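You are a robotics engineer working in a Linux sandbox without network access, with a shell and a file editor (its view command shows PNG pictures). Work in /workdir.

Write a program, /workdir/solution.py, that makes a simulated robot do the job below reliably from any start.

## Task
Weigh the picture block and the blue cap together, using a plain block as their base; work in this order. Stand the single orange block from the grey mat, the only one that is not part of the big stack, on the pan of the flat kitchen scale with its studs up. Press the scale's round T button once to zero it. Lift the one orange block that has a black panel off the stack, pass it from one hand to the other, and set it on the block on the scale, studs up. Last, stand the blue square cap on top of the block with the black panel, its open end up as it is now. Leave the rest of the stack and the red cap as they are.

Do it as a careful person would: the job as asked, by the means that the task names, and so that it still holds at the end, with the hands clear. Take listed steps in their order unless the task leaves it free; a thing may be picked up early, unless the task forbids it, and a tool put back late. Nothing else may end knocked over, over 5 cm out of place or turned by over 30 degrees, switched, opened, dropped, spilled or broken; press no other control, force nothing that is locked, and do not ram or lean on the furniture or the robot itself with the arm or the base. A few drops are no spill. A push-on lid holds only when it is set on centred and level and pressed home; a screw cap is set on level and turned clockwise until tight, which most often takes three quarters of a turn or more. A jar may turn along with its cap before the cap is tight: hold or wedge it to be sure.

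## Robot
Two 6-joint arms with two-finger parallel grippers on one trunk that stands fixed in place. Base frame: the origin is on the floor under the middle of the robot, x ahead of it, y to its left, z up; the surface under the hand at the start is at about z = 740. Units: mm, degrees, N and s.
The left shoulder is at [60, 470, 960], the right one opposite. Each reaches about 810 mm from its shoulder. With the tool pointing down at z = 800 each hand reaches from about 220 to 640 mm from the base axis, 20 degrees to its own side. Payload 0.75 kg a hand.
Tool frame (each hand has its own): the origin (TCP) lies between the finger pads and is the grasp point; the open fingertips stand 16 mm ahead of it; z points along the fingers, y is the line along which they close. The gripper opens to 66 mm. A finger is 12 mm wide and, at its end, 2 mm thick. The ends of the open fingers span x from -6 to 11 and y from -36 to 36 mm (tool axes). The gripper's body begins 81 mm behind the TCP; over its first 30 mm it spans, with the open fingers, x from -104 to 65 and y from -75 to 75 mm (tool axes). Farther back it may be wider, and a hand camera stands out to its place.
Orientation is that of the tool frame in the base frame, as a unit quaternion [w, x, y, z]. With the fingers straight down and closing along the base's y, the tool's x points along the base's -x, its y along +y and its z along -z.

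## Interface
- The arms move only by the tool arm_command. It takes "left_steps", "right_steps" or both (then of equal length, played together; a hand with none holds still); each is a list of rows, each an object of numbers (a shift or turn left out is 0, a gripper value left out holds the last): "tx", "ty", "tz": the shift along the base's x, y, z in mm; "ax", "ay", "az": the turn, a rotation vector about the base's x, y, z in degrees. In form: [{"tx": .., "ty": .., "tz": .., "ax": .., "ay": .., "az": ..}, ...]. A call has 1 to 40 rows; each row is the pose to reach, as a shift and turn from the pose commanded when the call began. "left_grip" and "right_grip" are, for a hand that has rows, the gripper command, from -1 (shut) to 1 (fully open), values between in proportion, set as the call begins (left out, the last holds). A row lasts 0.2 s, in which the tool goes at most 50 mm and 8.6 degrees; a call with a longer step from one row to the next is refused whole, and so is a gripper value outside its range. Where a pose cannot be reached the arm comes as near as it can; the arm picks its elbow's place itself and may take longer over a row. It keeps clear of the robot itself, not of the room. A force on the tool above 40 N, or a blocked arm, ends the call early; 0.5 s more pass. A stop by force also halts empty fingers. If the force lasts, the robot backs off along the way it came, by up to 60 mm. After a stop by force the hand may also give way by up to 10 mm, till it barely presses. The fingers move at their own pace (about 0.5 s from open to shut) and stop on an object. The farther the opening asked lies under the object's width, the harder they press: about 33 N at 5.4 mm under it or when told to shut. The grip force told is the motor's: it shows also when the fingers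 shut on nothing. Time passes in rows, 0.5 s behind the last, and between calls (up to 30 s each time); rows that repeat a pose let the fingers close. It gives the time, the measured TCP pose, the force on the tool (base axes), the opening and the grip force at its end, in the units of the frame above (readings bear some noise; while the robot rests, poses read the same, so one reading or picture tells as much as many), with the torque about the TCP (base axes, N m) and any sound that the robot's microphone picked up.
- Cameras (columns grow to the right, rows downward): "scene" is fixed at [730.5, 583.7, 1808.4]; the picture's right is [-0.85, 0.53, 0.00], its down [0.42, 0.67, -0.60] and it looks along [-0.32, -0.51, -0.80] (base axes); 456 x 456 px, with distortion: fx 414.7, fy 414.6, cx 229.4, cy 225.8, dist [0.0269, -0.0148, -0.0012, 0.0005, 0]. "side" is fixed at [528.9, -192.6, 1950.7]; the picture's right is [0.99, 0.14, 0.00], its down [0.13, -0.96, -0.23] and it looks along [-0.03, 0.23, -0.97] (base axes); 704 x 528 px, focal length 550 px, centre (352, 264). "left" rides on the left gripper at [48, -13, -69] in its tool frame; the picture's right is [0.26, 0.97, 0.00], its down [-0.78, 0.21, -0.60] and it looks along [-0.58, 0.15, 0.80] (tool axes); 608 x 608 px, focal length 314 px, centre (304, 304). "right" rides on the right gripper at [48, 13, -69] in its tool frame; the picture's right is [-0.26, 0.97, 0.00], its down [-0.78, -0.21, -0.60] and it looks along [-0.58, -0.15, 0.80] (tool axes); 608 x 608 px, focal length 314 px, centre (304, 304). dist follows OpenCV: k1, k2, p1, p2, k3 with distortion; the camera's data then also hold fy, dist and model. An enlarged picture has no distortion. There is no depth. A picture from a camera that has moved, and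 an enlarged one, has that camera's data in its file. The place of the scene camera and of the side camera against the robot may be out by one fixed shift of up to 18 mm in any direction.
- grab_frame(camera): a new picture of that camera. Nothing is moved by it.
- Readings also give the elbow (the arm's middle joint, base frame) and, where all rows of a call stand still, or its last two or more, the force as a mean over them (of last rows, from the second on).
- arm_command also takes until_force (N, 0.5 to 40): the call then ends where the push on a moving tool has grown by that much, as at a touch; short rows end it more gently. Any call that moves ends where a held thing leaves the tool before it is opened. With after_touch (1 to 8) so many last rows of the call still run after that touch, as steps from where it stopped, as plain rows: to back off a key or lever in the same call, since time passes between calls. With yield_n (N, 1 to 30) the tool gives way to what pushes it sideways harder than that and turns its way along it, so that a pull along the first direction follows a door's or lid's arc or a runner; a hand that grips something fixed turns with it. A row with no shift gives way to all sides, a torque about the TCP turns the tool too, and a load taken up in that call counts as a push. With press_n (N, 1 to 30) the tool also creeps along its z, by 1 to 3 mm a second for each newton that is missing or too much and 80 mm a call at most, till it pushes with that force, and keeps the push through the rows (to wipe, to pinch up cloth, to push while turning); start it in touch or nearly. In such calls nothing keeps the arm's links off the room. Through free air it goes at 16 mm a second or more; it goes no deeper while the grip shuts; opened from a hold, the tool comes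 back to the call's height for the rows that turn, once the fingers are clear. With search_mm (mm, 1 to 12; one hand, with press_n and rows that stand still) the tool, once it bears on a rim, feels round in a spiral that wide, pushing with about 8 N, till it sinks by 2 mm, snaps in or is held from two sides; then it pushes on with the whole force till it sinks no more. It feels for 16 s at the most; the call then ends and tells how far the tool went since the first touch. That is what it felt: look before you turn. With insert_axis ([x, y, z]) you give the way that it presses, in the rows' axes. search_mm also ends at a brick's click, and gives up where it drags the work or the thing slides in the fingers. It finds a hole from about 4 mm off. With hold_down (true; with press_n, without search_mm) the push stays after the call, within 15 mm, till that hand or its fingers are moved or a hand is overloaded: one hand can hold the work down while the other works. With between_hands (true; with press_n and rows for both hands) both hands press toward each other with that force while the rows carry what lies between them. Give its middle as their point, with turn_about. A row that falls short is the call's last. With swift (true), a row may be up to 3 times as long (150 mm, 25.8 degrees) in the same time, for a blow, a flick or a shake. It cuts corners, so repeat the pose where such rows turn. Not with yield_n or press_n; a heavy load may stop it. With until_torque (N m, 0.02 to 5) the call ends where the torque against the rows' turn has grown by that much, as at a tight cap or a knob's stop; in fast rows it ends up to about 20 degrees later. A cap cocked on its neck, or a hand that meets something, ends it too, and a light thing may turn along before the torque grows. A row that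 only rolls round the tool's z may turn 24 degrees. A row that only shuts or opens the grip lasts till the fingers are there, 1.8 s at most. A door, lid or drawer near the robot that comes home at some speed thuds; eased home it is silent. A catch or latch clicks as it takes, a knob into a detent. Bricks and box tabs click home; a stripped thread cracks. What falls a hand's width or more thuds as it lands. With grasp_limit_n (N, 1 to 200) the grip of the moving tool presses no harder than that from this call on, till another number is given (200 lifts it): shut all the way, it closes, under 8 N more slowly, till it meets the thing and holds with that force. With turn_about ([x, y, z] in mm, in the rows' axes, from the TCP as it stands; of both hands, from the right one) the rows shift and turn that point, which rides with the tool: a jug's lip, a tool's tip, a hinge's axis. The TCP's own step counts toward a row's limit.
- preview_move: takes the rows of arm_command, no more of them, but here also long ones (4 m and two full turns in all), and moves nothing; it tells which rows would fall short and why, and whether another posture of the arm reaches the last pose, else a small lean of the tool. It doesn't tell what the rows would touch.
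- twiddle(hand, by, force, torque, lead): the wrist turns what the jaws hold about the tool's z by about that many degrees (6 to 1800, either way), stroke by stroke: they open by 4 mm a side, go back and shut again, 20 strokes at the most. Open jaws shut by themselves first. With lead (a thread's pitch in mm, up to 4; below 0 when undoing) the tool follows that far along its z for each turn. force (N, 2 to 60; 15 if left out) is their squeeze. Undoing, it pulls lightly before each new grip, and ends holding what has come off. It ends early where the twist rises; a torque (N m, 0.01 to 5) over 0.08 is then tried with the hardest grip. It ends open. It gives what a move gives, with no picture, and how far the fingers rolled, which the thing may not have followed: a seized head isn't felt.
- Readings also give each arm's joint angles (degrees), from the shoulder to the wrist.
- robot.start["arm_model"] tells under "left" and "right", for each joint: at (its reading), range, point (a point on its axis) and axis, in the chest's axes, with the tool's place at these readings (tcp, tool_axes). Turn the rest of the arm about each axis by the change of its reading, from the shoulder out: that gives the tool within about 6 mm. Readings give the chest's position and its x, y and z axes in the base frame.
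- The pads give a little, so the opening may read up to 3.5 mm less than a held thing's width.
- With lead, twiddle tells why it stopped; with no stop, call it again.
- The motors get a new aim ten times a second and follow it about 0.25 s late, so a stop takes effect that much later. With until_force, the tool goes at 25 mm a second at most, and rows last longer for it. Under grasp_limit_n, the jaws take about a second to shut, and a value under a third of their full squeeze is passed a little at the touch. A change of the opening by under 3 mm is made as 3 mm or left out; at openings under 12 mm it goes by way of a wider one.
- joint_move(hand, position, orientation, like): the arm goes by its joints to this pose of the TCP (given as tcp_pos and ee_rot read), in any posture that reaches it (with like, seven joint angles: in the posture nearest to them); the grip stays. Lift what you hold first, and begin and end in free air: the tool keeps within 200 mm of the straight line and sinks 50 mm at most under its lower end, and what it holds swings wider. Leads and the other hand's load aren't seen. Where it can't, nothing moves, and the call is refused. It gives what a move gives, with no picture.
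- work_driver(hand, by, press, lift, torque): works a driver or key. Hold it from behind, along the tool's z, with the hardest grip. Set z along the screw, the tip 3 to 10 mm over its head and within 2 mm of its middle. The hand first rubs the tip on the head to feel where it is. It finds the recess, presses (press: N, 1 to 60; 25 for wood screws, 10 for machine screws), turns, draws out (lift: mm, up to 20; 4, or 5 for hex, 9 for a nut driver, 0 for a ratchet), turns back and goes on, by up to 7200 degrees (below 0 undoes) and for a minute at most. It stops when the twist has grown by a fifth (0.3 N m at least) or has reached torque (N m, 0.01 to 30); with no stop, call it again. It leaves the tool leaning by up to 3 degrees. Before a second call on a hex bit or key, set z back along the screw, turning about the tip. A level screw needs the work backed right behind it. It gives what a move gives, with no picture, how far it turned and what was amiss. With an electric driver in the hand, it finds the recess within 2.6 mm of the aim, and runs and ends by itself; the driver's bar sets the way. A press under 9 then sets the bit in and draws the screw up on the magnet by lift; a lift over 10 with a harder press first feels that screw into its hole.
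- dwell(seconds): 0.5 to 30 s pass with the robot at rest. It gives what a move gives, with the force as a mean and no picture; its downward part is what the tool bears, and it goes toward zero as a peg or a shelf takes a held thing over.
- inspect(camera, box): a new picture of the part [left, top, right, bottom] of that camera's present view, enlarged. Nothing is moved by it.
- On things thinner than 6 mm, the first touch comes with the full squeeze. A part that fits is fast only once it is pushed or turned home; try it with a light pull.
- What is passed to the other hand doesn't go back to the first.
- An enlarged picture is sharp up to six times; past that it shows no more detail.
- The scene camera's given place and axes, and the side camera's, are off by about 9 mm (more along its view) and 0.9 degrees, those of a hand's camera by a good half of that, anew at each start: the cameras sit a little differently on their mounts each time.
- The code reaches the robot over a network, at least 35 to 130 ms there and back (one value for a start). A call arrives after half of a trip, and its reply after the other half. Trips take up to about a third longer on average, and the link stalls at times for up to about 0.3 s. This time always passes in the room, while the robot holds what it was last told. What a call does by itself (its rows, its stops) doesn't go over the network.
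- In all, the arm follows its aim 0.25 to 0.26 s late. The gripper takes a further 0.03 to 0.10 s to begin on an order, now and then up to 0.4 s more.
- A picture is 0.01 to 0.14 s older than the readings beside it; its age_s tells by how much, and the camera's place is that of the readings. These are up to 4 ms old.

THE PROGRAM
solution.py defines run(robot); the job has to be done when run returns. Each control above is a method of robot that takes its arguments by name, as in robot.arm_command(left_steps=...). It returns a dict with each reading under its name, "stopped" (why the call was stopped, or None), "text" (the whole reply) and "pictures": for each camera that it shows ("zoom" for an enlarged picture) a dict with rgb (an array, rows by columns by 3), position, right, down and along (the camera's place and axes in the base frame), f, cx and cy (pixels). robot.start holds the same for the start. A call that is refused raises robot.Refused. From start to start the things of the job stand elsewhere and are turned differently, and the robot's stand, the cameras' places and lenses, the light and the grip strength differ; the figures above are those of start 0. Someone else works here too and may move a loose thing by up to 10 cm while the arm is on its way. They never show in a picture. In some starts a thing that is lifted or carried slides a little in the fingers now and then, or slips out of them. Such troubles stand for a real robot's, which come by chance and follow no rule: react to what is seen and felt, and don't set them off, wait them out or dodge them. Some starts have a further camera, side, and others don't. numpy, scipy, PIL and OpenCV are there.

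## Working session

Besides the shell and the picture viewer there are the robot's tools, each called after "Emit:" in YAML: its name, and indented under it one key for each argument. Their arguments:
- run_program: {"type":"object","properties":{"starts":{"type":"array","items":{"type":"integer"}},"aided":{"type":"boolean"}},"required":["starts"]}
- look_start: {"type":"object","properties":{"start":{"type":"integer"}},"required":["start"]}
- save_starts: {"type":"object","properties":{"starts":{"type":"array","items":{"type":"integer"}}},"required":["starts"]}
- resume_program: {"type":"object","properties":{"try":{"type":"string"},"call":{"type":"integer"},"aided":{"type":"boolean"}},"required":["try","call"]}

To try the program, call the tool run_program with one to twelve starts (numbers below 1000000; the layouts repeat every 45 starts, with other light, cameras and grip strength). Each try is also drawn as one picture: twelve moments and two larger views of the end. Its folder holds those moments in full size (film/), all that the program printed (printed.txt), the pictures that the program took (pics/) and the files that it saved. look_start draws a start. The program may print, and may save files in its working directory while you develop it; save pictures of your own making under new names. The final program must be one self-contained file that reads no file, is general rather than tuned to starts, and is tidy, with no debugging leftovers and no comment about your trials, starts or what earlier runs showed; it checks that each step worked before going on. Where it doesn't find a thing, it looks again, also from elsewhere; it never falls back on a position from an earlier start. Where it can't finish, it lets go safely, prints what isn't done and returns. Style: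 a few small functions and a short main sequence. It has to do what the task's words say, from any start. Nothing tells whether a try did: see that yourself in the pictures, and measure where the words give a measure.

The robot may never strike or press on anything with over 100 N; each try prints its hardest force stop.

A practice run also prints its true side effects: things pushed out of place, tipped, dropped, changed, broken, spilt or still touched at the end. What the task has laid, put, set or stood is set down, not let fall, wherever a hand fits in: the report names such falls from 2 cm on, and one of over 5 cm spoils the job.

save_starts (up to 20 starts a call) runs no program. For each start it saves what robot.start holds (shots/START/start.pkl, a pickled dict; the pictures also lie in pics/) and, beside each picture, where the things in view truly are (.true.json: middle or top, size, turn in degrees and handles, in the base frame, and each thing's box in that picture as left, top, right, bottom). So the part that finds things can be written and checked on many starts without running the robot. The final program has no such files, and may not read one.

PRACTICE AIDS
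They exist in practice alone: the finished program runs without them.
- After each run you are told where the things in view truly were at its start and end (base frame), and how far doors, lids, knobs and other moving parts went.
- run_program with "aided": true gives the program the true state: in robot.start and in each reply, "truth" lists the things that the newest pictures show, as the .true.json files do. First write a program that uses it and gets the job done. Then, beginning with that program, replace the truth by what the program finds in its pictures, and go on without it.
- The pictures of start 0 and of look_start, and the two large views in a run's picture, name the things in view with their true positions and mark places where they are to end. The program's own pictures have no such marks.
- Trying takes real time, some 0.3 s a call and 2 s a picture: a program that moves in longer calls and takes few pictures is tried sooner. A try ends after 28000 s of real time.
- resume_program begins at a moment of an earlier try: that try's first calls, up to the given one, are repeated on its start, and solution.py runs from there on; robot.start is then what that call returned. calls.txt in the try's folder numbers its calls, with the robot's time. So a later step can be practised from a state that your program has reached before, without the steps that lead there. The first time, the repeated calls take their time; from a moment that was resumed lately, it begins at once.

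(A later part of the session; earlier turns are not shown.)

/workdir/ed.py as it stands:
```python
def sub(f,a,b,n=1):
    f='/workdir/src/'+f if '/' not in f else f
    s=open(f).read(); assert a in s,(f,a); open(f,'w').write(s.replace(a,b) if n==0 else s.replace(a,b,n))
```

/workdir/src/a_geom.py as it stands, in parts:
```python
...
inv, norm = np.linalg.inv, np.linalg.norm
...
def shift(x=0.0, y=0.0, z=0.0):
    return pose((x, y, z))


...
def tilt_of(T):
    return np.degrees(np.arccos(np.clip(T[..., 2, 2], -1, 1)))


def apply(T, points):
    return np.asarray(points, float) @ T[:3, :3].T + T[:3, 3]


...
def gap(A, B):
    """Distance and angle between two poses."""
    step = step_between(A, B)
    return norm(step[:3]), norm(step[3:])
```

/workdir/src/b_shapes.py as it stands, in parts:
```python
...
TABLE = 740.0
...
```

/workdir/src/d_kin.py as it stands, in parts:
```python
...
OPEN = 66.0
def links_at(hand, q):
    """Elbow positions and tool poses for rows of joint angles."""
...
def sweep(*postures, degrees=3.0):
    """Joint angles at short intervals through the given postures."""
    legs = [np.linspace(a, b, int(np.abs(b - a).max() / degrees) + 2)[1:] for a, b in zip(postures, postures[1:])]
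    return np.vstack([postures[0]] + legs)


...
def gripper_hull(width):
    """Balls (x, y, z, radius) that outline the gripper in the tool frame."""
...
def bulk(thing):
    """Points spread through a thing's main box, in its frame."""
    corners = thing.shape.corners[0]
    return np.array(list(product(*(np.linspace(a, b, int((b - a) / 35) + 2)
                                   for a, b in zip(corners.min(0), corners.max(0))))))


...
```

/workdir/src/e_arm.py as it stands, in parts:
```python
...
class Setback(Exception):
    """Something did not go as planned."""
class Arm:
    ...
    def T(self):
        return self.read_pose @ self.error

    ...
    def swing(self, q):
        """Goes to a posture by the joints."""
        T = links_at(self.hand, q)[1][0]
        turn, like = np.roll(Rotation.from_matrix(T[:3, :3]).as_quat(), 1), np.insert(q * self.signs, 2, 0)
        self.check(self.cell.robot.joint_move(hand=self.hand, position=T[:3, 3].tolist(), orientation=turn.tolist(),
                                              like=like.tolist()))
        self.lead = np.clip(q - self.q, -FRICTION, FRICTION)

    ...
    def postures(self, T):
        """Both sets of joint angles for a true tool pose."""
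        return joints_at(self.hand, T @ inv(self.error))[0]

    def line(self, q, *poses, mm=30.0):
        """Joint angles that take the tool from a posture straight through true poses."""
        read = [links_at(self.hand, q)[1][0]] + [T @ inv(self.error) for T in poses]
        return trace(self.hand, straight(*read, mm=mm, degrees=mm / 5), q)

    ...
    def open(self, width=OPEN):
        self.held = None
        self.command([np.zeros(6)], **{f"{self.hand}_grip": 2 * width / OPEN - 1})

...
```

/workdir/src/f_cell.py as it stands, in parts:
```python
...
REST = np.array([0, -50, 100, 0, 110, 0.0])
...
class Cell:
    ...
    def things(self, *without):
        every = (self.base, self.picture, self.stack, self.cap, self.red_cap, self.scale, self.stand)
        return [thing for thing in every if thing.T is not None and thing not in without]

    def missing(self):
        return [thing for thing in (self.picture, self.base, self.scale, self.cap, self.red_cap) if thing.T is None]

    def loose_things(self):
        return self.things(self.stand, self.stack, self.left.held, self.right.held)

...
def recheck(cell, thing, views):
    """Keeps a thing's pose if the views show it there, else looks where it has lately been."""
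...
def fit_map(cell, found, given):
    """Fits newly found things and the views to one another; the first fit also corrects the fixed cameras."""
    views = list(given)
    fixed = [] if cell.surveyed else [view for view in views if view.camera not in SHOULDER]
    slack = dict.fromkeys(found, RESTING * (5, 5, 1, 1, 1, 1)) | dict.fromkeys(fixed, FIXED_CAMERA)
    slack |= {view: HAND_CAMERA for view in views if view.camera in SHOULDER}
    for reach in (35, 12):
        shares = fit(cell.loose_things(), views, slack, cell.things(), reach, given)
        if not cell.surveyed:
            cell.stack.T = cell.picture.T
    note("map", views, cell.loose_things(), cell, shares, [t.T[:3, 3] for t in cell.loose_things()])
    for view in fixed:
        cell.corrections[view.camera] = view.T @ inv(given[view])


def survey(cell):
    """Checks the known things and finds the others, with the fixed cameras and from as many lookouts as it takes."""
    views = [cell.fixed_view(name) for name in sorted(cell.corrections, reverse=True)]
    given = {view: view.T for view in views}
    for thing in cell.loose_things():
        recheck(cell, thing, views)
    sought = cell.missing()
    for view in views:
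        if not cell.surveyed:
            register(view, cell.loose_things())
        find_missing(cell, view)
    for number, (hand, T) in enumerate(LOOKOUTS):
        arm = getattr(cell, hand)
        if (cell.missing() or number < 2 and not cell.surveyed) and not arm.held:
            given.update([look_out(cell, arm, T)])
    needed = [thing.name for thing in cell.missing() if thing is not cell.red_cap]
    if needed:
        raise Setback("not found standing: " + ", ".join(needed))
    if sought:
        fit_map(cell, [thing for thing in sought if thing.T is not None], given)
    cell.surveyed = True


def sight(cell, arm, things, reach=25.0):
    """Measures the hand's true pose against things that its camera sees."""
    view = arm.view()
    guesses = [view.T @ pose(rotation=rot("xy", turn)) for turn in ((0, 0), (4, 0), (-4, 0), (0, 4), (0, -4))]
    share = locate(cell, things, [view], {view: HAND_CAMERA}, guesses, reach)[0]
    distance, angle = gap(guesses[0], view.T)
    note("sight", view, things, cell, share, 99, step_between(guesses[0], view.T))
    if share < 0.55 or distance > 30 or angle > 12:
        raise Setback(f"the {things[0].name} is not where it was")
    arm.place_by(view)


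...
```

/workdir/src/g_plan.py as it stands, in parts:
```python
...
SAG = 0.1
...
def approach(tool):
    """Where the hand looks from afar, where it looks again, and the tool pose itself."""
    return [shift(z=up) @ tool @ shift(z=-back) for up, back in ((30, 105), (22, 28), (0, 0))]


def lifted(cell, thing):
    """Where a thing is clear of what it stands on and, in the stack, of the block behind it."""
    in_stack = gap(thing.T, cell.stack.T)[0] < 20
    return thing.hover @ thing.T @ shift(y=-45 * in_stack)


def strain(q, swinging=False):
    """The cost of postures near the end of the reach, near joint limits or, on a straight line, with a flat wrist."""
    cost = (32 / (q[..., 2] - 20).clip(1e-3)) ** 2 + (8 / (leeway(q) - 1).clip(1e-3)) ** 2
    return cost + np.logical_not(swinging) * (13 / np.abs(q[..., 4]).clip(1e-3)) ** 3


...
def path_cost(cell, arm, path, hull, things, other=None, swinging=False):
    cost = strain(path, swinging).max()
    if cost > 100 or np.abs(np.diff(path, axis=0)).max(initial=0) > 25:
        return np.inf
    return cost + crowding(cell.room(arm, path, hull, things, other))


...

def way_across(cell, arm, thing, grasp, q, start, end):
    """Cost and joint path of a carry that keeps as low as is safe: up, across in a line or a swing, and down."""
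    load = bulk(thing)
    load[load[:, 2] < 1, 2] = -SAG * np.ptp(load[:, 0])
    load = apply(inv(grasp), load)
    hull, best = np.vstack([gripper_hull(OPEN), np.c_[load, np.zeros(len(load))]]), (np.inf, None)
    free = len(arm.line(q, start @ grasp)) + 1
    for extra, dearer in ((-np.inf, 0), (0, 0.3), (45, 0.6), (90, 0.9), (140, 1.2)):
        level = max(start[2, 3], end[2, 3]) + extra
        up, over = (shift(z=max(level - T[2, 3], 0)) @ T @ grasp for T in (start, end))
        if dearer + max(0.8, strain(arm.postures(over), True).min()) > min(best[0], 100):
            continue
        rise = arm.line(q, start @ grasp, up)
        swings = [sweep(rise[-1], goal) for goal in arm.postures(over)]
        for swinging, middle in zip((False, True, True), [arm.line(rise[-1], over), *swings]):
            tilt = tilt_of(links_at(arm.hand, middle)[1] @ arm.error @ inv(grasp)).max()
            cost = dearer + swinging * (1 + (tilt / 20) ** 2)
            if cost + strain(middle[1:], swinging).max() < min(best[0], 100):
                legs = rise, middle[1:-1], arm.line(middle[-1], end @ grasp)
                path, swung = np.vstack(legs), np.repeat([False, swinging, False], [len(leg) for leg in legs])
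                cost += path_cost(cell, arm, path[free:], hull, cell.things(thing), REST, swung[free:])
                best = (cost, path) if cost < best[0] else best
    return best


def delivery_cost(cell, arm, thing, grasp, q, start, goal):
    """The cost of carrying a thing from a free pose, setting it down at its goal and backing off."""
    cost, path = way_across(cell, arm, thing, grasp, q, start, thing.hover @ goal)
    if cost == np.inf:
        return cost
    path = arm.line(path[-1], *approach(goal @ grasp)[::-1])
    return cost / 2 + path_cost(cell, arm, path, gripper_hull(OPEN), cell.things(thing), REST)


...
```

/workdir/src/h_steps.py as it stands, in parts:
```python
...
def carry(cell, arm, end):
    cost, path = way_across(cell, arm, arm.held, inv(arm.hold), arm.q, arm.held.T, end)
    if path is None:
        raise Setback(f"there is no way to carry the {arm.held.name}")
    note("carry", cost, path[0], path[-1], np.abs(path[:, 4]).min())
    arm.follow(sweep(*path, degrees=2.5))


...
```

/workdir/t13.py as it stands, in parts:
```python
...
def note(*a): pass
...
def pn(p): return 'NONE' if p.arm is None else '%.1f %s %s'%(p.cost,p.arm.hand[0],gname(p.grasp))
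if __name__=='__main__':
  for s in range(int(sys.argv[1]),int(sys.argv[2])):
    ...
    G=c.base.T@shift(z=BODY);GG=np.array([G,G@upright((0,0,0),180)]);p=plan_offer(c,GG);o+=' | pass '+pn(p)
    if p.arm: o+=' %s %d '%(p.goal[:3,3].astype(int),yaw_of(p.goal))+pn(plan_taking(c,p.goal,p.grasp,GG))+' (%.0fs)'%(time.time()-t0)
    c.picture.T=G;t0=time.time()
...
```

Emit:
run_program:
  starts: [28,29,48,57,62,63]
  aided: true

```text
start 28: the program ran to its end; ended at 511 s after 238 calls; force stops 0; side effects: star blockf2 tipped; star blockf2 was dropped, not set down; star block was let fall 22 cm into its place; picture: runs/041_start28/film.png
truly, at the start (base frame, mm): block middle [652.0, -217.0, 803.0], turned -23.0 degrees; scale pan top [355.0, 150.0, 758.0], turned -90.0 degrees; scale tare button middle [251.0, 95.0, 759.0], slid to -0.0 (shut 0.0, open 2.0); star block middle [744.0, 383.0, 962.0], turned -93.0 degrees; cap marker middle [260.0, -171.0, 787.0], turned 162.0 degrees
truly, at the end (base frame, mm): block middle [364.0, 151.0, 821.0], turned 20.0 degrees; scale tare button middle [251.0, 95.0, 759.0], slid to -0.0 (shut 0.0, open 2.0); star block middle [756.0, 51.0, 790.0], turned 117.0 degrees; cap marker middle [260.0, -171.0, 787.0], turned 162.0 degrees
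truly, parts that move: scale tare button slides from 0 (shut) to 2 (open) mm: -0 at the start, -0 to 2 on the way, -0 at the end
Setback: the plain block slipped out of the right hand
Setback: the plain block slipped out of the right hand
Setback: the picture block slipped out of the left hand
Setback: not found standing: picture block
Setback: no hand can get at the picture block
Setback: no hand can get at the picture block
CRASH ck, true_brief(cell.robot))
    ~~~~^^^^^^^^^^^^^^^^^^^^^^^^^^^^^^^^^^^^^^^^^^^^
  File "solution.py", line 1568, in note
    if 'slipped' not in _seen[-1] and _seen.count(_seen[-1])>=3: raise Enough()
                                                                 ^^^^^^^^^^^^^^
<run_path>.Enough

start 29: the program ran to its end; ended at 144 s after 106 calls; force stops 0; side effects: block moved tipped; block moved is still touched; block moved was dropped, not set down; block was let fall 18 cm into its place; picture: runs/041_start29/film.png
truly, at the start (base frame, mm): block middle [560.0, -320.0, 803.0], turned -8.0 degrees; scale pan top [398.0, 108.0, 758.0], turned -90.0 degrees; scale tare button middle [294.0, 53.0, 759.0], slid to -0.0 (shut 0.0, open 2.0); star block middle [744.0, 283.0, 962.0], turned -93.0 degrees; cap marker middle [419.0, -91.0, 787.0], turned 90.0 degrees; cap marker middle [390.0, 328.0, 787.0], turned -90.0 degrees
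truly, at the end (base frame, mm): block middle [656.0, -282.0, 790.0], turned 40.0 degrees; scale pan top [398.0, 108.0, 758.0], turned -90.0 degrees; scale tare button middle [294.0, 53.0, 759.0], slid to -0.0 (shut 0.0, open 2.0); star block middle [744.0, 283.0, 962.0], turned -93.0 degrees; cap marker middle [419.0, -91.0, 787.0], turned 90.0 degrees
truly, parts that move: scale tare button slides from 0 (shut) to 2 (open) mm: -0 at the start, -0 to -0 on the way, -0 at the end
Setback: the plain block slipped out of the right hand
Setback: the fingers missed the plain block
Setback: the fingers missed the plain block
CRASH ck, true_brief(cell.robot))
    ~~~~^^^^^^^^^^^^^^^^^^^^^^^^^^^^^^^^^^^^^^^^^^^^
  File "solution.py", line 1568, in note
    if 'slipped' not in _seen[-1] and _seen.count(_seen[-1])>=3: raise Enough()
                                                                 ^^^^^^^^^^^^^^
<run_path>.Enough

start 48: the program ran to its end; ended at 264 s after 195 calls; force stops 0; side effects: star blockf2 was dropped, not set down; star block was let fall 14 cm into its place; picture: runs/041_start48/film.png
truly, at the start (base frame, mm): block middle [567.0, -220.0, 803.0], turned -62.0 degrees; scale pan top [348.0, -55.0, 758.0], turned -90.0 degrees; scale tare button middle [244.0, -110.0, 759.0], slid to -0.0 (shut 0.0, open 2.0); star block middle [694.0, 233.0, 962.0], turned -93.0 degrees; cap marker middle [256.0, -275.0, 787.0], turned -75.0 degrees; block middle [702.0, 439.0, 962.0], turned -93.0 degrees
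truly, at the end (base frame, mm): block middle [348.0, -57.0, 821.0], turned 15.0 degrees; scale tare button middle [244.0, -110.0, 759.0], slid to -0.0 (shut 0.0, open 2.0); star block middle [493.0, 29.0, 813.0], turned -141.0 degrees; cap marker middle [256.0, -275.0, 787.0], turned -75.0 degrees; cap marker middle [340.0, 165.0, 787.0], turned -90.0 degrees; scale middle [330.0, -55.0, 749.0], turned -90.0 degrees; block middle [691.0, 233.0, 860.0], turned -92.0 degrees; block middle [697.0, 337.0, 962.0], turned -92.0 degrees; block middle [698.0, 335.0, 860.0], turned -93.0 degrees
truly, parts that move: scale tare button slides from 0 (shut) to 2 (open) mm: -0 at the start, -0 to 2 on the way, -0 at the end
Setback: the plain block slipped out of the right hand
Setback: the picture block slipped out of the left hand
Setback: the picture block slipped out of the left hand
Setback: the picture block is not where it was
Setback: the picture block is not where it was
CRASH ck, true_brief(cell.robot))
    ~~~~^^^^^^^^^^^^^^^^^^^^^^^^^^^^^^^^^^^^^^^^^^^^
  File "solution.py", line 1568, in note
    if 'slipped' not in _seen[-1] and _seen.count(_seen[-1])>=3: raise Enough()
                                                                 ^^^^^^^^^^^^^^
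<run_path>.Enough

start 57: the program ran to its end; ended at 478 s after 206 calls; force stops 0; side effects: star blockf2 tipped; star blockf2 was dropped, not set down; star block was let fall 26 cm into its place; picture: runs/041_start57/film.png
truly, at the start (base frame, mm): block middle [666.0, -207.0, 803.0], turned 88.0 degrees; scale pan top [316.0, 50.0, 758.0], turned -90.0 degrees; scale tare button middle [212.0, -5.0, 759.0], slid to -0.0 (shut 0.0, open 2.0); star block middle [744.0, 283.0, 962.0], turned -93.0 degrees; cap marker middle [306.0, -272.0, 787.0], turned 85.0 degrees; cap marker middle [308.0, 270.0, 787.0], turned -90.0 degrees
truly, at the end (base frame, mm): block middle [330.0, 49.0, 821.0], turned 40.0 degrees; scale tare button middle [212.0, -5.0, 759.0], slid to -0.0 (shut 0.0, open 2.0); star block middle [710.0, 43.0, 790.0], turned 72.0 degrees; cap marker middle [306.0, -272.0, 787.0], turned 85.0 degrees; block middle [743.0, 283.0, 860.0], turned -93.0 degrees; scale middle [298.0, 50.0, 749.0], turned -90.0 degrees; cap marker middle [308.0, 270.0, 787.0], turned -90.0 degrees; block middle [747.0, 386.0, 962.0], turned -93.0 degrees; block middle [748.0, 385.0, 860.0], turned -93.0 degrees; block middle [948.0, 273.0, 860.0], turned -93.0 degrees
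truly, parts that move: scale tare button slides from 0 (shut) to 2 (open) mm: -0 at the start, -0 to 2 on the way, -0 at the end
Setback: the plain block slipped out of the right hand
Setback: the picture block slipped out of the left hand
Setback: the picture block is not where it was
Setback: the picture block is not where it was
Setback: the fingers missed the picture block
CRASH ck, true_brief(cell.robot))
    ~~~~^^^^^^^^^^^^^^^^^^^^^^^^^^^^^^^^^^^^^^^^^^^^
  File "solution.py", line 1568, in note
    if 'slipped' not in _seen[-1] and _seen.count(_seen[-1])>=3: raise Enough()
                                                                 ^^^^^^^^^^^^^^
<run_path>.Enough

start 62: the program ran to its end; ended at 808 s after 284 calls; force stops 0; side effects: star blockf2 tipped; star blockf2 was dropped, not set down; star block was let fall 26 cm into its place; picture: runs/041_start62/film.png
truly, at the start (base frame, mm): block middle [550.0, -373.0, 803.0], turned -80.0 degrees; scale pan top [348.0, -16.0, 758.0], turned -90.0 degrees; scale tare button middle [244.0, -71.0, 759.0], slid to -0.0 (shut 0.0, open 2.0); star block middle [694.0, 183.0, 962.0], turned -93.0 degrees; cap marker middle [253.0, -306.0, 787.0], turned 91.0 degrees
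truly, at the end (base frame, mm): block middle [360.0, -22.0, 821.0], turned 10.0 degrees; scale tare button middle [244.0, -71.0, 759.0], slid to -0.0 (shut 0.0, open 2.0); star block middle [674.0, 44.0, 790.0], turned 85.0 degrees; cap marker middle [253.0, -306.0, 787.0], turned 91.0 degrees; block middle [697.0, 286.0, 962.0], turned -93.0 degrees; block middle [693.0, 182.0, 860.0], turned -93.0 degrees; block middle [698.0, 285.0, 860.0], turned -93.0 degrees; block middle [702.0, 389.0, 962.0], turned -93.0 degrees; block middle [702.0, 389.0, 860.0], turned -93.0 degrees; cap marker middle [340.0, 204.0, 787.0], turned -90.0 degrees; block middle [708.0, 492.0, 962.0], turned -93.0 degrees; block middle [898.0, 173.0, 860.0], turned -93.0 degrees; block middle [708.0, 492.0, 860.0], turned -93.0 degrees; block middle [903.0, 276.0, 860.0], turned -93.0 degrees; scale middle [330.0, -16.0, 749.0], turned -90.0 degrees; block middle [907.0, 379.0, 962.0], turned -93.0 degrees
truly, parts that move: scale tare button slides from 0 (shut) to 2 (open) mm: -0 at the start, -0 to 2 on the way, -0 at the end
Setback: the plain block slipped out of the right hand
Setback: the plain block slipped out of the right hand
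Setback: the picture block slipped out of the left hand
Setback: the picture block is not where it was
Setback: the picture block is not where it was
Setback: the fingers missed the picture block
CRASH ck, true_brief(cell.robot))
    ~~~~^^^^^^^^^^^^^^^^^^^^^^^^^^^^^^^^^^^^^^^^^^^^
  File "solution.py", line 1568, in note
    if 'slipped' not in _seen[-1] and _seen.count(_seen[-1])>=3: raise Enough()
                                                                 ^^^^^^^^^^^^^^
<run_path>.Enough

start 63: the program ran to its end; ended at 660 s after 221 calls; force stops 0; side effects: star blockf2 tipped; star blockf2 was dropped, not set down; star block was let fall 23 cm into its place; picture: runs/041_start63/film.png
truly, at the start (base frame, mm): block middle [677.0, -156.0, 803.0], turned -53.0 degrees; scale pan top [398.0, 9.0, 758.0], turned -90.0 degrees; scale tare button middle [294.0, -46.0, 759.0], slid to -0.0 (shut 0.0, open 2.0); star block middle [744.0, 283.0, 962.0], turned -93.0 degrees; cap marker middle [296.0, -211.0, 787.0], turned -147.0 degrees
truly, at the end (base frame, mm): block middle [402.0, 8.0, 821.0], turned 7.0 degrees; scale tare button middle [294.0, -46.0, 759.0], slid to -0.0 (shut 0.0, open 2.0); star block middle [728.0, 136.0, 790.0], turned 91.0 degrees; cap marker middle [296.0, -211.0, 787.0], turned -147.0 degrees
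truly, parts that move: scale tare button slides from 0 (shut) to 2 (open) mm: -0 at the start, -0 to 2 on the way, -0 at the end
Setback: the plain block slipped out of the right hand
Setback: the picture block slipped out of the left hand
Setback: not found standing: picture block
Setback: not found standing: picture block
CRASH ck, true_brief(cell.robot))
    ~~~~^^^^^^^^^^^^^^^^^^^^^^^^^^^^^^^^^^^^^^^^^^^^
  File "solution.py", line 1568, in note
    if 'slipped' not in _seen[-1] and _seen.count(_seen[-1])>=3: raise Enough()
                                                                 ^^^^^^^^^^^^^^
<run_path>.Enough
```

```bash
cd /workdir && for s in 28 29 48 57 62; do echo == $s; grep -E "DROP|lost|SETBACK the|SETBACK no| map |gripped|sight" runs/041_start$s/log.txt | cut -c1-135 | sed -n '4,40p' | grep -v "sight.*\(0\.9[0-9]\|1\.00\) 99"; done
```

```text
== 28
 48.0 gripped 51.80 21.00 [ 0.2  0.9 -1.   0.3 -0.2 -0. ] [ 0.8  0.2 -0.9  0.5  0.1 -0.1]
 52.1 DROP plain block 0.15 [ 636.7 -203.6  798. ]
 54.8 lost plain block [ 637.7 -202.3  803. ] 0.00 51.80 None
 54.8 SETBACK the plain block slipped out of the right hand ((block (630.00 -190.00 803.00) -21.00 0) (star block (744.00 383.00 962.00
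 61.8 map #8 plain block ((1.00 270) (0.78 313) (0.99 246) (1.00 248) (0.92 346)) ([ 632.8 -203.3  740.7] [745.7 372.7 898.6] [ 260.9 -
 82.2 gripped 51.50 21.40 [ 0.5 -0.7 -0.6 -0.1  0.1  0.3] [ 0.6 -0.8 -0.6 -0.2  0.1  0.2]
 84.6 lost plain block [ 629.6 -207.5  764. ] 0.00 51.50 stopped in row 5 (right hand): the held thing left the tool; the commanded pos
 84.6 SETBACK the plain block slipped out of the right hand ((block (627.00 -195.00 803.00) -21.00 0) (star block (744.00 383.00 962.00
109.3 gripped 52.60 21.10 [ 0.6  0.8 -0.5 -0.2  0.2  0.4] [ 1.6  0.6 -0.6 -0.3  0.2  0.4]
184.5 sight #33 picture block 0.78 99 [-0.3 -7.7  5.7  3.5  0.6 -2.3]
189.8 sight #34 picture block 0.80 99 [  6.6  -6.4 -11.2   1.2   0.6   0. ]
199.8 gripped 52.20 20.90 [ 0.  -1.1 -0.3 -0.3  0.4 -0.3] [ 0.3 -0.6  0.3 -0.5  0.4 -0.3]
204.7 DROP (picture block left) 0.13 [717.6 274.1 974.1]
207.0 lost picture block [716.8 272.7 980.1] 0.00 52.20 None
207.0 SETBACK the picture block slipped out of the left hand ((block (364.00 151.00 821.00) 20.00 0) (star block (756.00 51.00 790.00) 
364.6 SETBACK not found standing: picture block ((block (364.00 151.00 821.00) 20.00 0) (star block (756.00 51.00 790.00) 117.00 90) (c
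506.3 map #41 plain block ((0.97 667) (0.42 477) (0.99 356) (0.91 439) (0.92 445)) ([366.9 138.9 760. ] [766.2  27.5 740.6] [ 260.9 -18
506.3 SETBACK no hand can get at the picture block ((block (364.00 151.00 821.00) 20.00 0) (star block (756.00 51.00 790.00) 117.00 90)
506.3 SETBACK no hand can get at the picture block ((block (364.00 151.00 821.00) 20.00 0) (star block (756.00 51.00 790.00) 117.00 90)
506.3 SETBACK no hand can get at the picture block ((block (364.00 151.00 821.00) 20.00 0) (star block (756.00 51.00 790.00) 117.00 90)
== 29
 45.3 gripped 52.40 32.70 [-0.1 -0.8 -0.5  0.2  0.1 -0. ] [ 0.5 -0.5 -0.6  0.   0.1 -0.2]
 53.2 DROP plain block 0.39 [ 550.5 -272.9  906. ]
 56.7 lost plain block [ 549.3 -272.9  905.2] 0.00 52.40 None
 56.7 SETBACK the plain block slipped out of the right hand ((block (656.00 -282.00 790.00) 165.00 90) (star block (744.00 283.00 962.0
 61.3 map #8 plain block ((0.86 265) (0.94 329) (0.84 209) (0.99 245) (0.89 335)) ([ 645.7 -280.2  740. ] [741.8 283.6 897.9] [421.  -9
 70.9 sight #9 plain block 0.88 99 [-5.2  3.2  1.1  2.4 -1.7  1.1]
 75.2 sight #10 plain block 0.74 99 [4.8 0.8 2.5 0.1 1.8 0.1]
 83.5 gripped 0.00 25.60 [-0.2  1.3  0.5  0.1 -0.1 -0.1] [ 0.2  1.9  0.9  0.1 -0.2  0.1]
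 83.5 SETBACK the fingers missed the plain block ((block (656.00 -282.00 790.00) 165.00 90) (star block (744.00 283.00 962.00) -93.00 0
112.5 gripped 0.00 25.70 [-0.7  0.9  0.1 -0.1  0.1  0. ] [-0.3  1.2 -0.5  0.2  0.2  0.1]
112.5 SETBACK the fingers missed the plain block ((block (656.00 -282.00 790.00) 165.00 90) (star block (744.00 283.00 962.00) -93.00 0
134.8 sight #14 plain block 0.62 99 [  0.9   9.8 -10.3  -0.   -4.2   1. ]
144.3 gripped 0.00 24.50 [ 0.5  0.3  4.3  0.3 -0.2 -0.5] [ 1.1  0.9  3.9 -0.5 -0.3  0.2]
144.3 SETBACK the fingers missed the plain block ((block (656.00 -282.00 790.00) 41.00 90) (star block (744.00 283.00 962.00) -93.00 0)
== 48
 40.1 gripped 51.10 25.10 [ 0.7 -0.2 -0.6 -0.2 -0.1  0. ] [ 1.1  0.4 -0.6 -0.3 -0.2  0. ]
 44.7 DROP plain block 0.30 [ 539.1 -174.6  802.8]
 46.7 lost plain block [ 540.  -173.3  807.5] 0.00 51.10 None
 46.7 SETBACK the plain block slipped out of the right hand ((block (533.00 -181.00 803.00) -43.00 0) (star block (694.00 233.00 962.00
 51.1 map #8 plain block ((0.98 303) (0.94 209) (0.93 231) (0.94 232) (0.96 361)) ([ 539.7 -176.   740. ] [700.2 237.3 899.2] [ 261.7 -
 67.3 gripped 51.30 25.00 [ 0.6 -0.3 -0.1 -0.3  0.3 -0.1] [ 0.6 -0.1 -0.2 -0.2  0.2 -0.4]
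160.9 gripped 51.70 24.60 [ 0.6  1.2 -0.1  0.   0.4  0.3] [1.1 1.  0.2 0.  0.4 0.3]
164.3 lost picture block [699.1 192.6 975.2] 0.00 51.70 stopped in row 4 (left hand): the held thing left the tool; the commanded pose 
164.3 SETBACK the picture block slipped out of the left hand ((block (360.00 -55.00 821.00) 10.00 0) (star block (694.00 235.00 962.00)
214.6 gripped 51.50 24.90 [-0.4  0.9 -0.9 -0.3  0.6  0. ] [ 0.1  0.8 -1.2 -0.3  0.6  0. ]
221.3 DROP (picture block left) 0.53 [538.5 -29.8 924.3]
223.5 lost picture block [539.3 -31.2 922.7] 0.00 51.50 None
223.5 SETBACK the picture block slipped out of the left hand ((block (348.00 -57.00 821.00) 15.00 0) (star block (493.00 29.00 813.00) 
229.2 map #33 plain block ((0.95 286) (0.61 263) (0.93 230) (0.89 187) (0.92 280)) ([355.2 -51.1 758.2] [503.5  37.9 741.2] [ 261.7 -26
244.1 sight #34 picture block 0.80 99 [ -5.7 -12.8 -28.6   8.6  -5.5  -0.9]
244.1 SETBACK the picture block is not where it was ((block (348.00 -57.00 821.00) 15.00 0) (star block (493.00 29.00 813.00) -141.00 1
254.0 sight #35 picture block 0.79 99 [ -5.9 -12.9 -28.8   8.5  -5.4  -1. ]
254.0 SETBACK the picture block is not where it was ((block (348.00 -57.00 821.00) 15.00 0) (star block (493.00 29.00 813.00) -141.00 1
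263.9 sight #36 picture block 0.78 99 [ -5.1 -13.4 -28.4   8.7  -5.4  -0.9]
263.9 SETBACK the picture block is not where it was ((block (348.00 -57.00 821.00) 15.00 0) (star block (493.00 29.00 813.00) -141.00 1
    sight(cell, arm, things, span)
  File "solution.py", line 952, in sight
== 57
 42.9 gripped 51.60 32.90 [-0.9 -0.3 -0.9 -0.2  0.4  0.2] [-0.5 -0.  -0.7 -0.2  0.4  0.1]
 51.2 DROP plain block 0.33 [ 526.7 -101.3  812.4]
 53.6 lost plain block [ 529.6 -100.   818.1] 0.00 51.60 None
 53.6 SETBACK the plain block slipped out of the right hand ((block (519.00 -83.00 803.00) 67.00 0) (star block (744.00 283.00 962.00) 
 58.0 map #8 plain block ((0.99 266) (0.88 308) (0.90 222) (1.00 248) (0.77 274)) ([519.9 -86.1 740.5] [746.1 279.  898.7] [ 304.  -274
 79.1 gripped 51.60 33.30 [-0.3  1.  -0.8  0.   0.  -0.2] [-1.4  1.1 -1.6  0.1  0.1 -0.2]
119.5 sight #25 scale 0.81 99 [-0.9  1.8 -3.8  1.4 -5.   2.7]
122.6 sight #26 scale 0.79 99 [-1.4 -0.7  1.4  0.7 -0.9  0.1]
132.3 sight #27 scale 0.70 99 [-3.7 -0.6 -0.4 -0.2 -0.6 -0.4]
160.3 gripped 51.60 33.80 [ 0.7  0.7 -0.9  0.2 -0.2  0.1] [ 0.2  0.1 -0.9 -0.  -0.1  0.4]
166.3 DROP (picture block left) 0.20 [ 751.1  149.8 1011.7]
168.4 lost picture block [ 750.3  148.  1011.5] 0.00 51.60 None
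168.4 SETBACK the picture block slipped out of the left hand ((block (330.00 49.00 821.00) 40.00 0) (star block (710.00 43.00 790.00) 7
302.8 map #35 plain block ((0.94 575) (0.54 573) (0.86 350) (1.00 506) (0.81 370)) ([332.   47.4 758.2] [713.9  51.5 740.5] [ 304.  -27
336.2 sight #36 picture block 0.82 99 [  1.2  24.1 -23.1  -0.4  -7.7  -8. ]
336.2 SETBACK the picture block is not where it was ((block (330.00 49.00 821.00) 40.00 0) (star block (710.00 43.00 790.00) 72.00 90) 
340.7 map #38 plain block ((0.98 302) (0.52 238) (0.90 223) (1.00 248) (0.72 204)) ([332.   47.4 758.2] [713.3  51.5 740.2] [ 304.  -27
376.3 sight #39 picture block 0.81 99 [  1.2  25.6 -23.6  -1.2  -7.5  -8.3]
376.3 SETBACK the picture block is not where it was ((block (330.00 49.00 821.00) 40.00 0) (star block (710.00 43.00 790.00) 72.00 90) 
382.9 map #41 plain block ((0.98 302) (0.52 238) (0.89 221) (1.00 248) (0.76 214)) ([332.   47.4 758.2] [713.3  51.5 740.1] [ 304.  -27
418.4 sight #42 picture block 0.60 99 [ 2.3  3.5 -5.3 -1.4  0.2  0.5]
421.9 sight #43 picture block 0.60 99 [ 4.1 -1.2  5.  -0.1  1.1 -0. ]
432.6 gripped 0.00 23.30 [-0.4  0.8 -0.   0.1  0.1  0.5] [ 0.5  0.3  3.1 -0.1 -0.4  0.5]
432.6 SETBACK the fingers missed the picture block ((block (330.00 49.00 821.00) 40.00 0) (star block (710.00 43.00 790.00) 72.00 90) (
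442.3 map #45 plain block ((0.98 302) (0.52 238) (0.90 222) (1.00 248) (0.75 213)) ([332.   47.4 758.2] [713.4  51.5 740. ] [ 304.  -27
477.9 sight #46 picture block 0.82 99 [  3.2  27.1 -24.1  -1.6  -7.6  -8.6]
477.9 SETBACK the picture block is not where it was ((block (330.00 49.00 821.00) 40.00 0) (star block (710.00 43.00 790.00) 72.00 90) 
    sight(cell, arm, things, span)
  File "solution.py", line 952, in sight
== 62
 40.5 gripped 53.20 24.20 [-0.  -0.1 -0.1  0.2 -0.6 -0.1] [-0.5 -0.4 -0.3  0.2 -0.6  0. ]
 44.9 DROP plain block 0.25 [ 539.3 -315.6  800.2]
 47.1 lost plain block [ 539.3 -315.7  803.8] 0.00 53.20 None
 47.1 SETBACK the plain block slipped out of the right hand ((block (525.00 -309.00 803.00) -62.00 0) (star block (694.00 183.00 962.00
 51.5 map #8 plain block ((1.00 308) (0.92 246) (0.87 215) (0.86 214) (0.90 339)) ([ 533.8 -316.8  739.7] [701.1 176.2 898.6] [ 260.6 -
 64.3 sight #10 plain block 0.88 99 [2.3 0.7 0.2 0.  0.3 0.6]
 70.8 gripped 53.20 24.00 [-0.8 -0.2  0.2 -0.   0.   0.1] [-0.9 -0.2  0.4 -0.3  0.   0.1]
 76.2 lost plain block [ 506.7 -243.5  804.1] 0.00 53.20 stopped in row 8 (right hand): the held thing left the tool; the commanded pos
 76.2 SETBACK the plain block slipped out of the right hand ((block (480.00 -266.00 803.00) -50.00 0) (star block (694.00 183.00 962.00
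 80.4 map #12 plain block ((1.00 307) (0.92 246) (0.87 215) (0.86 213) (0.92 345)) ([ 489.3 -273.7  739.7] [701.1 176.2 898.6] [ 260.6 
101.1 gripped 53.20 23.50 [-0.5 -0.4  0.4  0.3 -0.1 -0.1] [-0.5 -1.  -0.3  0.4 -0.  -0.1]
199.5 gripped 51.50 24.00 [ 0.6 -1.2 -0.2 -0.1  0.1 -0.3] [ 0.9 -2.1  0.6 -0.1 -0.1 -0.5]
209.4 DROP (picture block left) 0.43 [ 679.4   -8.7 1017.6]
211.7 lost picture block [ 678.2   -8.6 1025.3] 0.00 51.50 None
211.7 SETBACK the picture block slipped out of the left hand ((block (360.00 -22.00 821.00) 10.00 0) (star block (674.00 44.00 790.00) 
363.8 map #43 plain block ((0.99 700) (0.10 71) (0.88 303) (0.91 449) (0.91 432)) ([369.4 -28.7 758. ] [699.5 191.3 899. ] [ 260.6 -313
379.8 sight #44 picture block 0.00 99 [  4.5 -12.9  -5.7  -0.3   0.6   2.6]
379.8 SETBACK the picture block is not where it was ((block (360.00 -22.00 821.00) 10.00 0) (star block (674.00 44.00 790.00) 85.00 90)
531.5 map #51 plain block ((0.92 661) (0.07 56) (0.88 304) (0.91 449) (0.89 428)) ([369.4 -28.7 758. ] [675.1 158.7 898.7] [ 260.6 -313
566.0 sight #52 picture block 0.00 99 [ 2.3 -2.7  2.4 -1.3 -0.1  0.3]
566.0 SETBACK the picture block is not where it was ((block (360.00 -22.00 821.00) 10.00 0) (star block (674.00 44.00 790.00) 85.00 90)
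598.8 map #55 plain block ((1.00 423) (0.33 138) (0.87 216) (0.88 327) (0.88 270)) ([369.4 -28.7 758. ] [704.  153.3 897.8] [ 260.6 -31
611.0 sight #56 picture block 0.61 99 [ -8.3 -16.8   4.4  -5.6  -0.    3.5]
614.7 sight #57 picture block 0.61 99 [  8.1 -10.9  -8.   -0.2  -3.    1.4]
622.7 gripped 0.00 18.70 [ 0.3  1.   0.9 -0.2  0.1 -0.1] [ 1.6  0.7  1.4 -0.5 -0.3 -0.1]
622.7 SETBACK the fingers missed the picture block ((block (360.00 -22.00 821.00) 10.00 0) (star block (674.00 44.00 790.00) 85.00 90) 
773.9 map #64 plain block ((0.99 699) (0.21 154) (0.89 309) (0.89 443) (0.92 430)) ([369.4 -28.7 758. ] [703.9 153.2 897.2] [ 260.6 -31
807.0 sight #65 picture block 0.42 99 [ 0.6 -8.2  6.  -0.9 -7.4  1. ]
807.0 SETBACK the picture block is not where it was ((block (360.00 -22.00 821.00) 10.00 0) (star block (674.00 44.00 790.00) 85.00 90)
```

```bash
cd /workdir && python3 - <<'E'
from ed import sub
s=open('src/g_plan.py').read()
a=s.index('def way_across');b=s.index('def delivery_cost')
s=s[:a]+'''def routes(cell, start, end):
    """Poses that lead away from a start, and the pose from which to come to an end: the lowest routes first."""
    if gap(start, cell.stack.T)[0] < 120:
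        beside = start @ shift(y=-100)
        yield [beside, shift(z=-150) @ beside], end
    for extra in (-np.inf, 0, 45, 90, 140):
        level = max(start[2, 3], end[2, 3]) + extra
        up, over = (shift(z=max(level - T[2, 3], 0)) @ T for T in (start, end))
        yield [up], over


def fall_risk(poses):
    return max(np.mean(poses, 0)[2, 3] - TABLE - 60, 0) / 120


def way_across(cell, arm, thing, grasp, q, start, end):
    """Cost and joint path of a carry that keeps as low as is safe; its middle leg is a line or a swing."""
    load = bulk(thing)
    load[load[:, 2] < 1, 2] = -SAG * np.ptp(load[:, 0])
    load = apply(inv(grasp), load)
    hull, best = np.vstack([gripper_hull(OPEN), np.c_[load, np.zeros(len(load))]]), (100, None)
    free = len(arm.line(q, start @ grasp)) + 1
    for away, over in routes(cell, start, end):
        if fall_risk([away[-1], over]) + max(0.8, strain(arm.postures(over @ grasp), True).min()) > best[0]:
            continue
        first = arm.line(q, *np.array([start, *away]) @ grasp)
        swings = [sweep(first[-1], goal) for goal in arm.postures(over @ grasp)]
        for swinging, middle in zip((False, True, True), [arm.line(first[-1], over @ grasp), *swings]):
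            poses = links_at(arm.hand, middle)[1] @ arm.error @ inv(grasp)
            cost = fall_risk(poses) + swinging * (1 + (tilt_of(poses).max() / 20) ** 2)
            if cost + strain(middle[1:], swinging).max() < best[0]:
                legs = first, middle[1:-1], arm.line(middle[-1], end @ grasp)
                path, swung = np.vstack(legs), np.repeat([False, swinging, False], [len(leg) for leg in legs])
                cost += path_cost(cell, arm, path[free:], hull, cell.things(thing), REST, swung[free:])
                best = (cost, path) if cost < best[0] else best
    return best


'''+s[b:]
s=s.replace('''    if cost == np.inf:
        return cost
    path = arm.line(path[-1], *approach''','''    if path is None:
        return np.inf
    path = arm.line(path[-1], *approach''')
open('src/g_plan.py','w').write(s)
sub('f_cell.py','distance > 30 or angle > 12','distance > 40 or angle > 15')
sub('f_cell.py','''    for view in fixed:
        cell.corrections[view.camera] = view.T @ inv(given[view])
''','''    for thing, (share, _) in zip(cell.loose_things(), shares):
        if thing in found and share < 0.55:
            thing.T = None
    for view in fixed:
        cell.corrections[view.camera] = view.T @ inv(given[view]) @ cell.corrections[view.camera]
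''')
sub('f_cell.py','''    for thing in cell.loose_things():
        recheck(cell, thing, views)
    sought''','''    for thing in cell.loose_things():
        recheck(cell, thing, views)
    sought''')
sub('f_cell.py','''    needed = [thing.name for thing in cell.missing() if thing is not cell.red_cap]
    if needed:
        raise Setback("not found standing: " + ", ".join(needed))
    if sought:
        fit_map(cell, [thing for thing in sought if thing.T is not None], given)
    cell.surveyed = True
''','''    found = [thing for thing in sought if thing.T is not None]
    if found:
        fit_map(cell, found, given)
    needed = [thing.name for thing in cell.missing() if thing is not cell.red_cap]
    if needed:
        for thing in cell.things(cell.stand) if not cell.surveyed else ():
            thing.T = None
        raise Setback("not found standing: " + ", ".join(needed))
    cell.surveyed = True
''')
sub('h_steps.py','''    note("carry", cost, path[0], path[-1], np.abs(path[:, 4]).min())''','''    note("carry", cost, path[0], path[-1], np.abs(path[:, 4]).min(), "z", (links_at(arm.hand, path)[1] @ arm.error @ arm.hold)[::len(path) // 7 + 1, 2, 3].astype(int) - 740)''')
s=open('t13.py').read()
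s=s.replace("if p.arm: o+=' %s %d '","if p.arm: o+=zs(c,p)+' %s %d '").replace("if __name__","""def zs(c,p):
    q=p.arm.line(p.start,*approach(c.picture.T@p.grasp)[1:])[-1]
    k,path=way_across(c,p.arm,c.picture,p.grasp,q,lifted(c,c.picture),p.goal)
    return ' z%s'%((links_at('left',path)[1]@inv(p.grasp))[::len(path)//7+1,2,3].astype(int)-740)
if __name__""")
open('t13.py','w').write(s)
E
nproc; (for k in 0 1 2; do python3 t13.py $((k*10)) $((k*10+10)) > v/p$k.txt & done; wait); cat v/p0.txt v/p1.txt v/p2.txt | tr -s ' '
```

```text
2
Still running in the background as job /tmp/bash_jobs.1000/038b9a8e35ed (pid 6951).
```

```bash
cat /tmp/bash_jobs.1000/038b9a8e35ed/stdout /tmp/bash_jobs.1000/038b9a8e35ed/stderr | cut -c1-230
```

```text
2
 0 base 3.3 r a70u [10 0] 99 (3s) | press 1.9 r a5u | pass 9.0 l a70u z[159 228 224 217 211 204 200] [ 470 -110 940] -29 3.0 r s45d (91s) | cap 4.1 r s45u (10s)
 1 base 4.9 r s60u [10 0] 130 (3s) | press 1.8 l a5u | pass 9.7 l a55u z[158 229 204 103 71 60 50] [ 470 -110 790] -29 5.0 r s60u (42s) | cap 3.7 l a30u (9s)
 2 base 3.3 r s60u [10 0] 119 (3s) | press 1.9 l a5u | pass 8.3 l a70u z[159 228 79 64 65 82 113] [540 -30 860] -75 3.1 r s60u (31s) | cap 6.8 r s0 via (117s)
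 3 base 2.0 r s15u [10 0] 109 (5s) | press 2.1 r a5u | pass 7.7 l a70u z[159 229 78 85 95 107 120] [ 540 -110 860] -75 2.2 r s45u (53s) | cap 3.2 r s30d (27s)
 4 base 1.1 r s15d [10 0] 109 (3s) | press 2.1 r a5u | pass 8.4 l a70u z[159 228 207 174 141 120] [ 540 -110 860] -29 2.9 r s45d (107s) | cap 2.8 r s30u (45s)
 5 base 2.4 r s45u [0 0] 109 (3s) | press 2.2 l s15 | pass 9.6 l a70u z[159 230 231 214 179 130] [ 540 -110 860] -75 2.9 r s45u (102s) | cap 8.6 r s45u (123s)
 6 base 1.7 r s15d [10 0] 109 (4s) | press 2.1 r a5u | pass 7.8 l a70u z[159 229 78 74 77 90 111] [540 -30 860] -75 2.3 r s45u (44s) | cap 3.0 r a30d (19s)
 7 base 4.5 r a70u [10 0] 79 (2s) | press 2.2 l a15d | pass 9.4 l a70u z[159 228 139 65 49 43 48] [ 470 -190 790] -75 3.9 r a70u (5s) | cap 3.5 l s15u (11s)
 8 base 2.2 r s30d [10 0] 109 (3s) | press 2.0 r a5u | pass 8.9 l a70u z[159 230 231 214 179 130] [ 540 -110 860] -75 2.2 r s45u (64s) | cap 4.0 r s30u (11s)
 9 base 2.0 r s30d [10 0] 109 (5s) | press 2.1 r a5u | pass 8.7 l a70u z[159 228 223 215 207 200] [ 470 -110 940] -29 3.0 r s45d (66s) | cap 4.3 r s30u (16s)
10 base 2.7 r s45u [10 0] 119 (3s) | press 1.9 l a5u | pass 8.7 l a55u z[158 229 104 101 107 84 49] [540 -30 790] -75 3.2 r s60u (21s) | cap 5.5 l s45u (7s)
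11 base 3.8 r a70u [18 0] 89 (2s) | press 2.2 l a5u | pass 10.3 l a70u z[159 228 79 56 55 76 120] [470 -30 860] -75 4.1 r a70u (14s) | cap 6.6 l a45u (5s)
12 base 3.4 r s45d [10 13] 130 (5s) | press 9.2 r s35d | pass 8.4 l a70u z[159 228 79 87 98 111] [ 540 -110 860] -75 2.3 r s45u (57s) | cap 4.7 r s45d (5s)
13 base 7.2 r a70d [10 0] 89 (70s) | press 2.1 l s15 | pass 10.7 l a70u z[159 228 232 222 197 157 120] [ 470 -190 860] -75 4.1 r a70u (18s) | cap 5.8 l s45u (7s)
14 base 1.6 r s0 [10 0] 100 (7s) | press 2.5 r a5u | pass 7.7 l a70u z[159 229 78 85 95 107 120] [ 540 -110 860] -75 2.2 r s45u (57s) | cap 3.3 r s30d (24s)
15 base 1.3 r s30u [10 0] 100 (3s) | press 1.9 r a5u | pass 8.5 l a70u z[159 228 79 76 81 96 119] [540 -30 860] -75 2.4 r s45u (79s) | cap 4.3 r a30d (23s)
16 base 2.9 r s60u [10 0] 119 (3s) | press 1.9 l a5u | pass 8.9 l a70u z[159 228 199 78 64 49] [ 540 -110 790] -29 4.9 r s60u (15s) | cap 3.4 l a30u (15s)
17 base 1.3 r s15u [10 0] 109 (4s) | press 2.1 r a5u | pass 8.7 l a70u z[159 228 223 215 207 200] [ 470 -110 940] -29 3.0 r s45d (108s) | cap 3.8 r s30d (14s)
18 base 2.7 r a70u [0 0] 100 (3s) | press 2.2 r s15 | pass 8.6 l a70u z[159 228 79 76 81 96 119] [540 -30 860] -75 2.5 r s45u (75s) | cap 4.4 r a45u (7s)
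19 base 2.5 r s45u [10 0] 119 (3s) | press 1.9 l s5u | pass 9.9 l a55u z[158 228 103 107 116 90 49] [540 -30 790] -75 3.2 r s60u (11s) | cap 6.8 r a0 via (131s)
20 base 2.9 r s60u [0 0] 109 (4s) | press 2.2 l s15 | pass 9.6 l a70u z[159 228 210 183 156 129] [ 540 -110 860] -29 4.0 r s45d (88s) | cap 7.5 l a45d (75s)
21 base 4.3 r a70d [10 0] 109 (3s) | press 2.3 l a5u | pass 8.7 l a70u z[159 228 228 228 228 229 147] [ 470 -110 860] -29 3.4 r s45d (74s) | cap 6.4 r s45u (0s)
22 base 2.4 r s30d [10 0] 109 (9s) | press 2.3 l a5u | pass 8.4 l a70u z[159 229 78 74 77 90 111] [540 -30 860] -75 2.9 r s60u (45s) | cap 6.8 r a45u (0s)
23 base 1.4 r s0 [10 0] 109 (2s) | press 2.1 r a5u | pass 8.4 l a70u z[159 228 207 174 141 120] [ 540 -110 860] -29 2.9 r s45d (102s) | cap 3.0 r a30d (37s)
24 base 3.6 r a70u [0 0] 99 (4s) | press 2.2 l s15 | pass 9.7 l a70u z[159 228 210 183 156 129] [ 540 -110 860] -29 4.2 r s60u (95s) | cap 6.1 l s45u (8s)
25 base 5.7 r s30d via [400. 0.] -90 1.5 l s15d [10 0] 69 (22s) | press 6.2 l a5d | pass 15.0 l a55u z[158 228 103 104 112 88 50] [ 470 -110 790] -75 8.7 r a70u (4s) | cap 2.6 l s15u (28s)
26 base 1.3 r s15u [10 0] 100 (3s) | press 1.9 r a5u | pass 9.0 l a70u z[159 228 224 217 211 204 200] [ 470 -110 940] -29 3.0 r s45d (106s) | cap 4.0 r s30d (13s)
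27 base 2.5 r s45u [0 0] 99 (3s) | press 2.3 r s15 | pass 9.4 l a70u z[159 228 224 217 211 204 200] [ 470 -110 940] -29 3.4 r s45d (86s) | cap 5.4 r s45d (2s)
28 base 2.5 r s45u [10 0] 119 (2s) | press 1.9 l a5u | pass 9.8 l a55u z[158 228 103 107 116 90 49] [540 -30 790] -75 3.2 r s60u (7s) | cap 6.8 r s0 via (85s)
29 base 2.6 r s60u [10 0] 109 (2s) | press 2.0 l s5 | pass 10.1 l a70u z[159 228 79 87 98 111] [ 540 -110 860] -75 3.1 r s60u (70s) | cap 7.7 r a0 via (71s)
```

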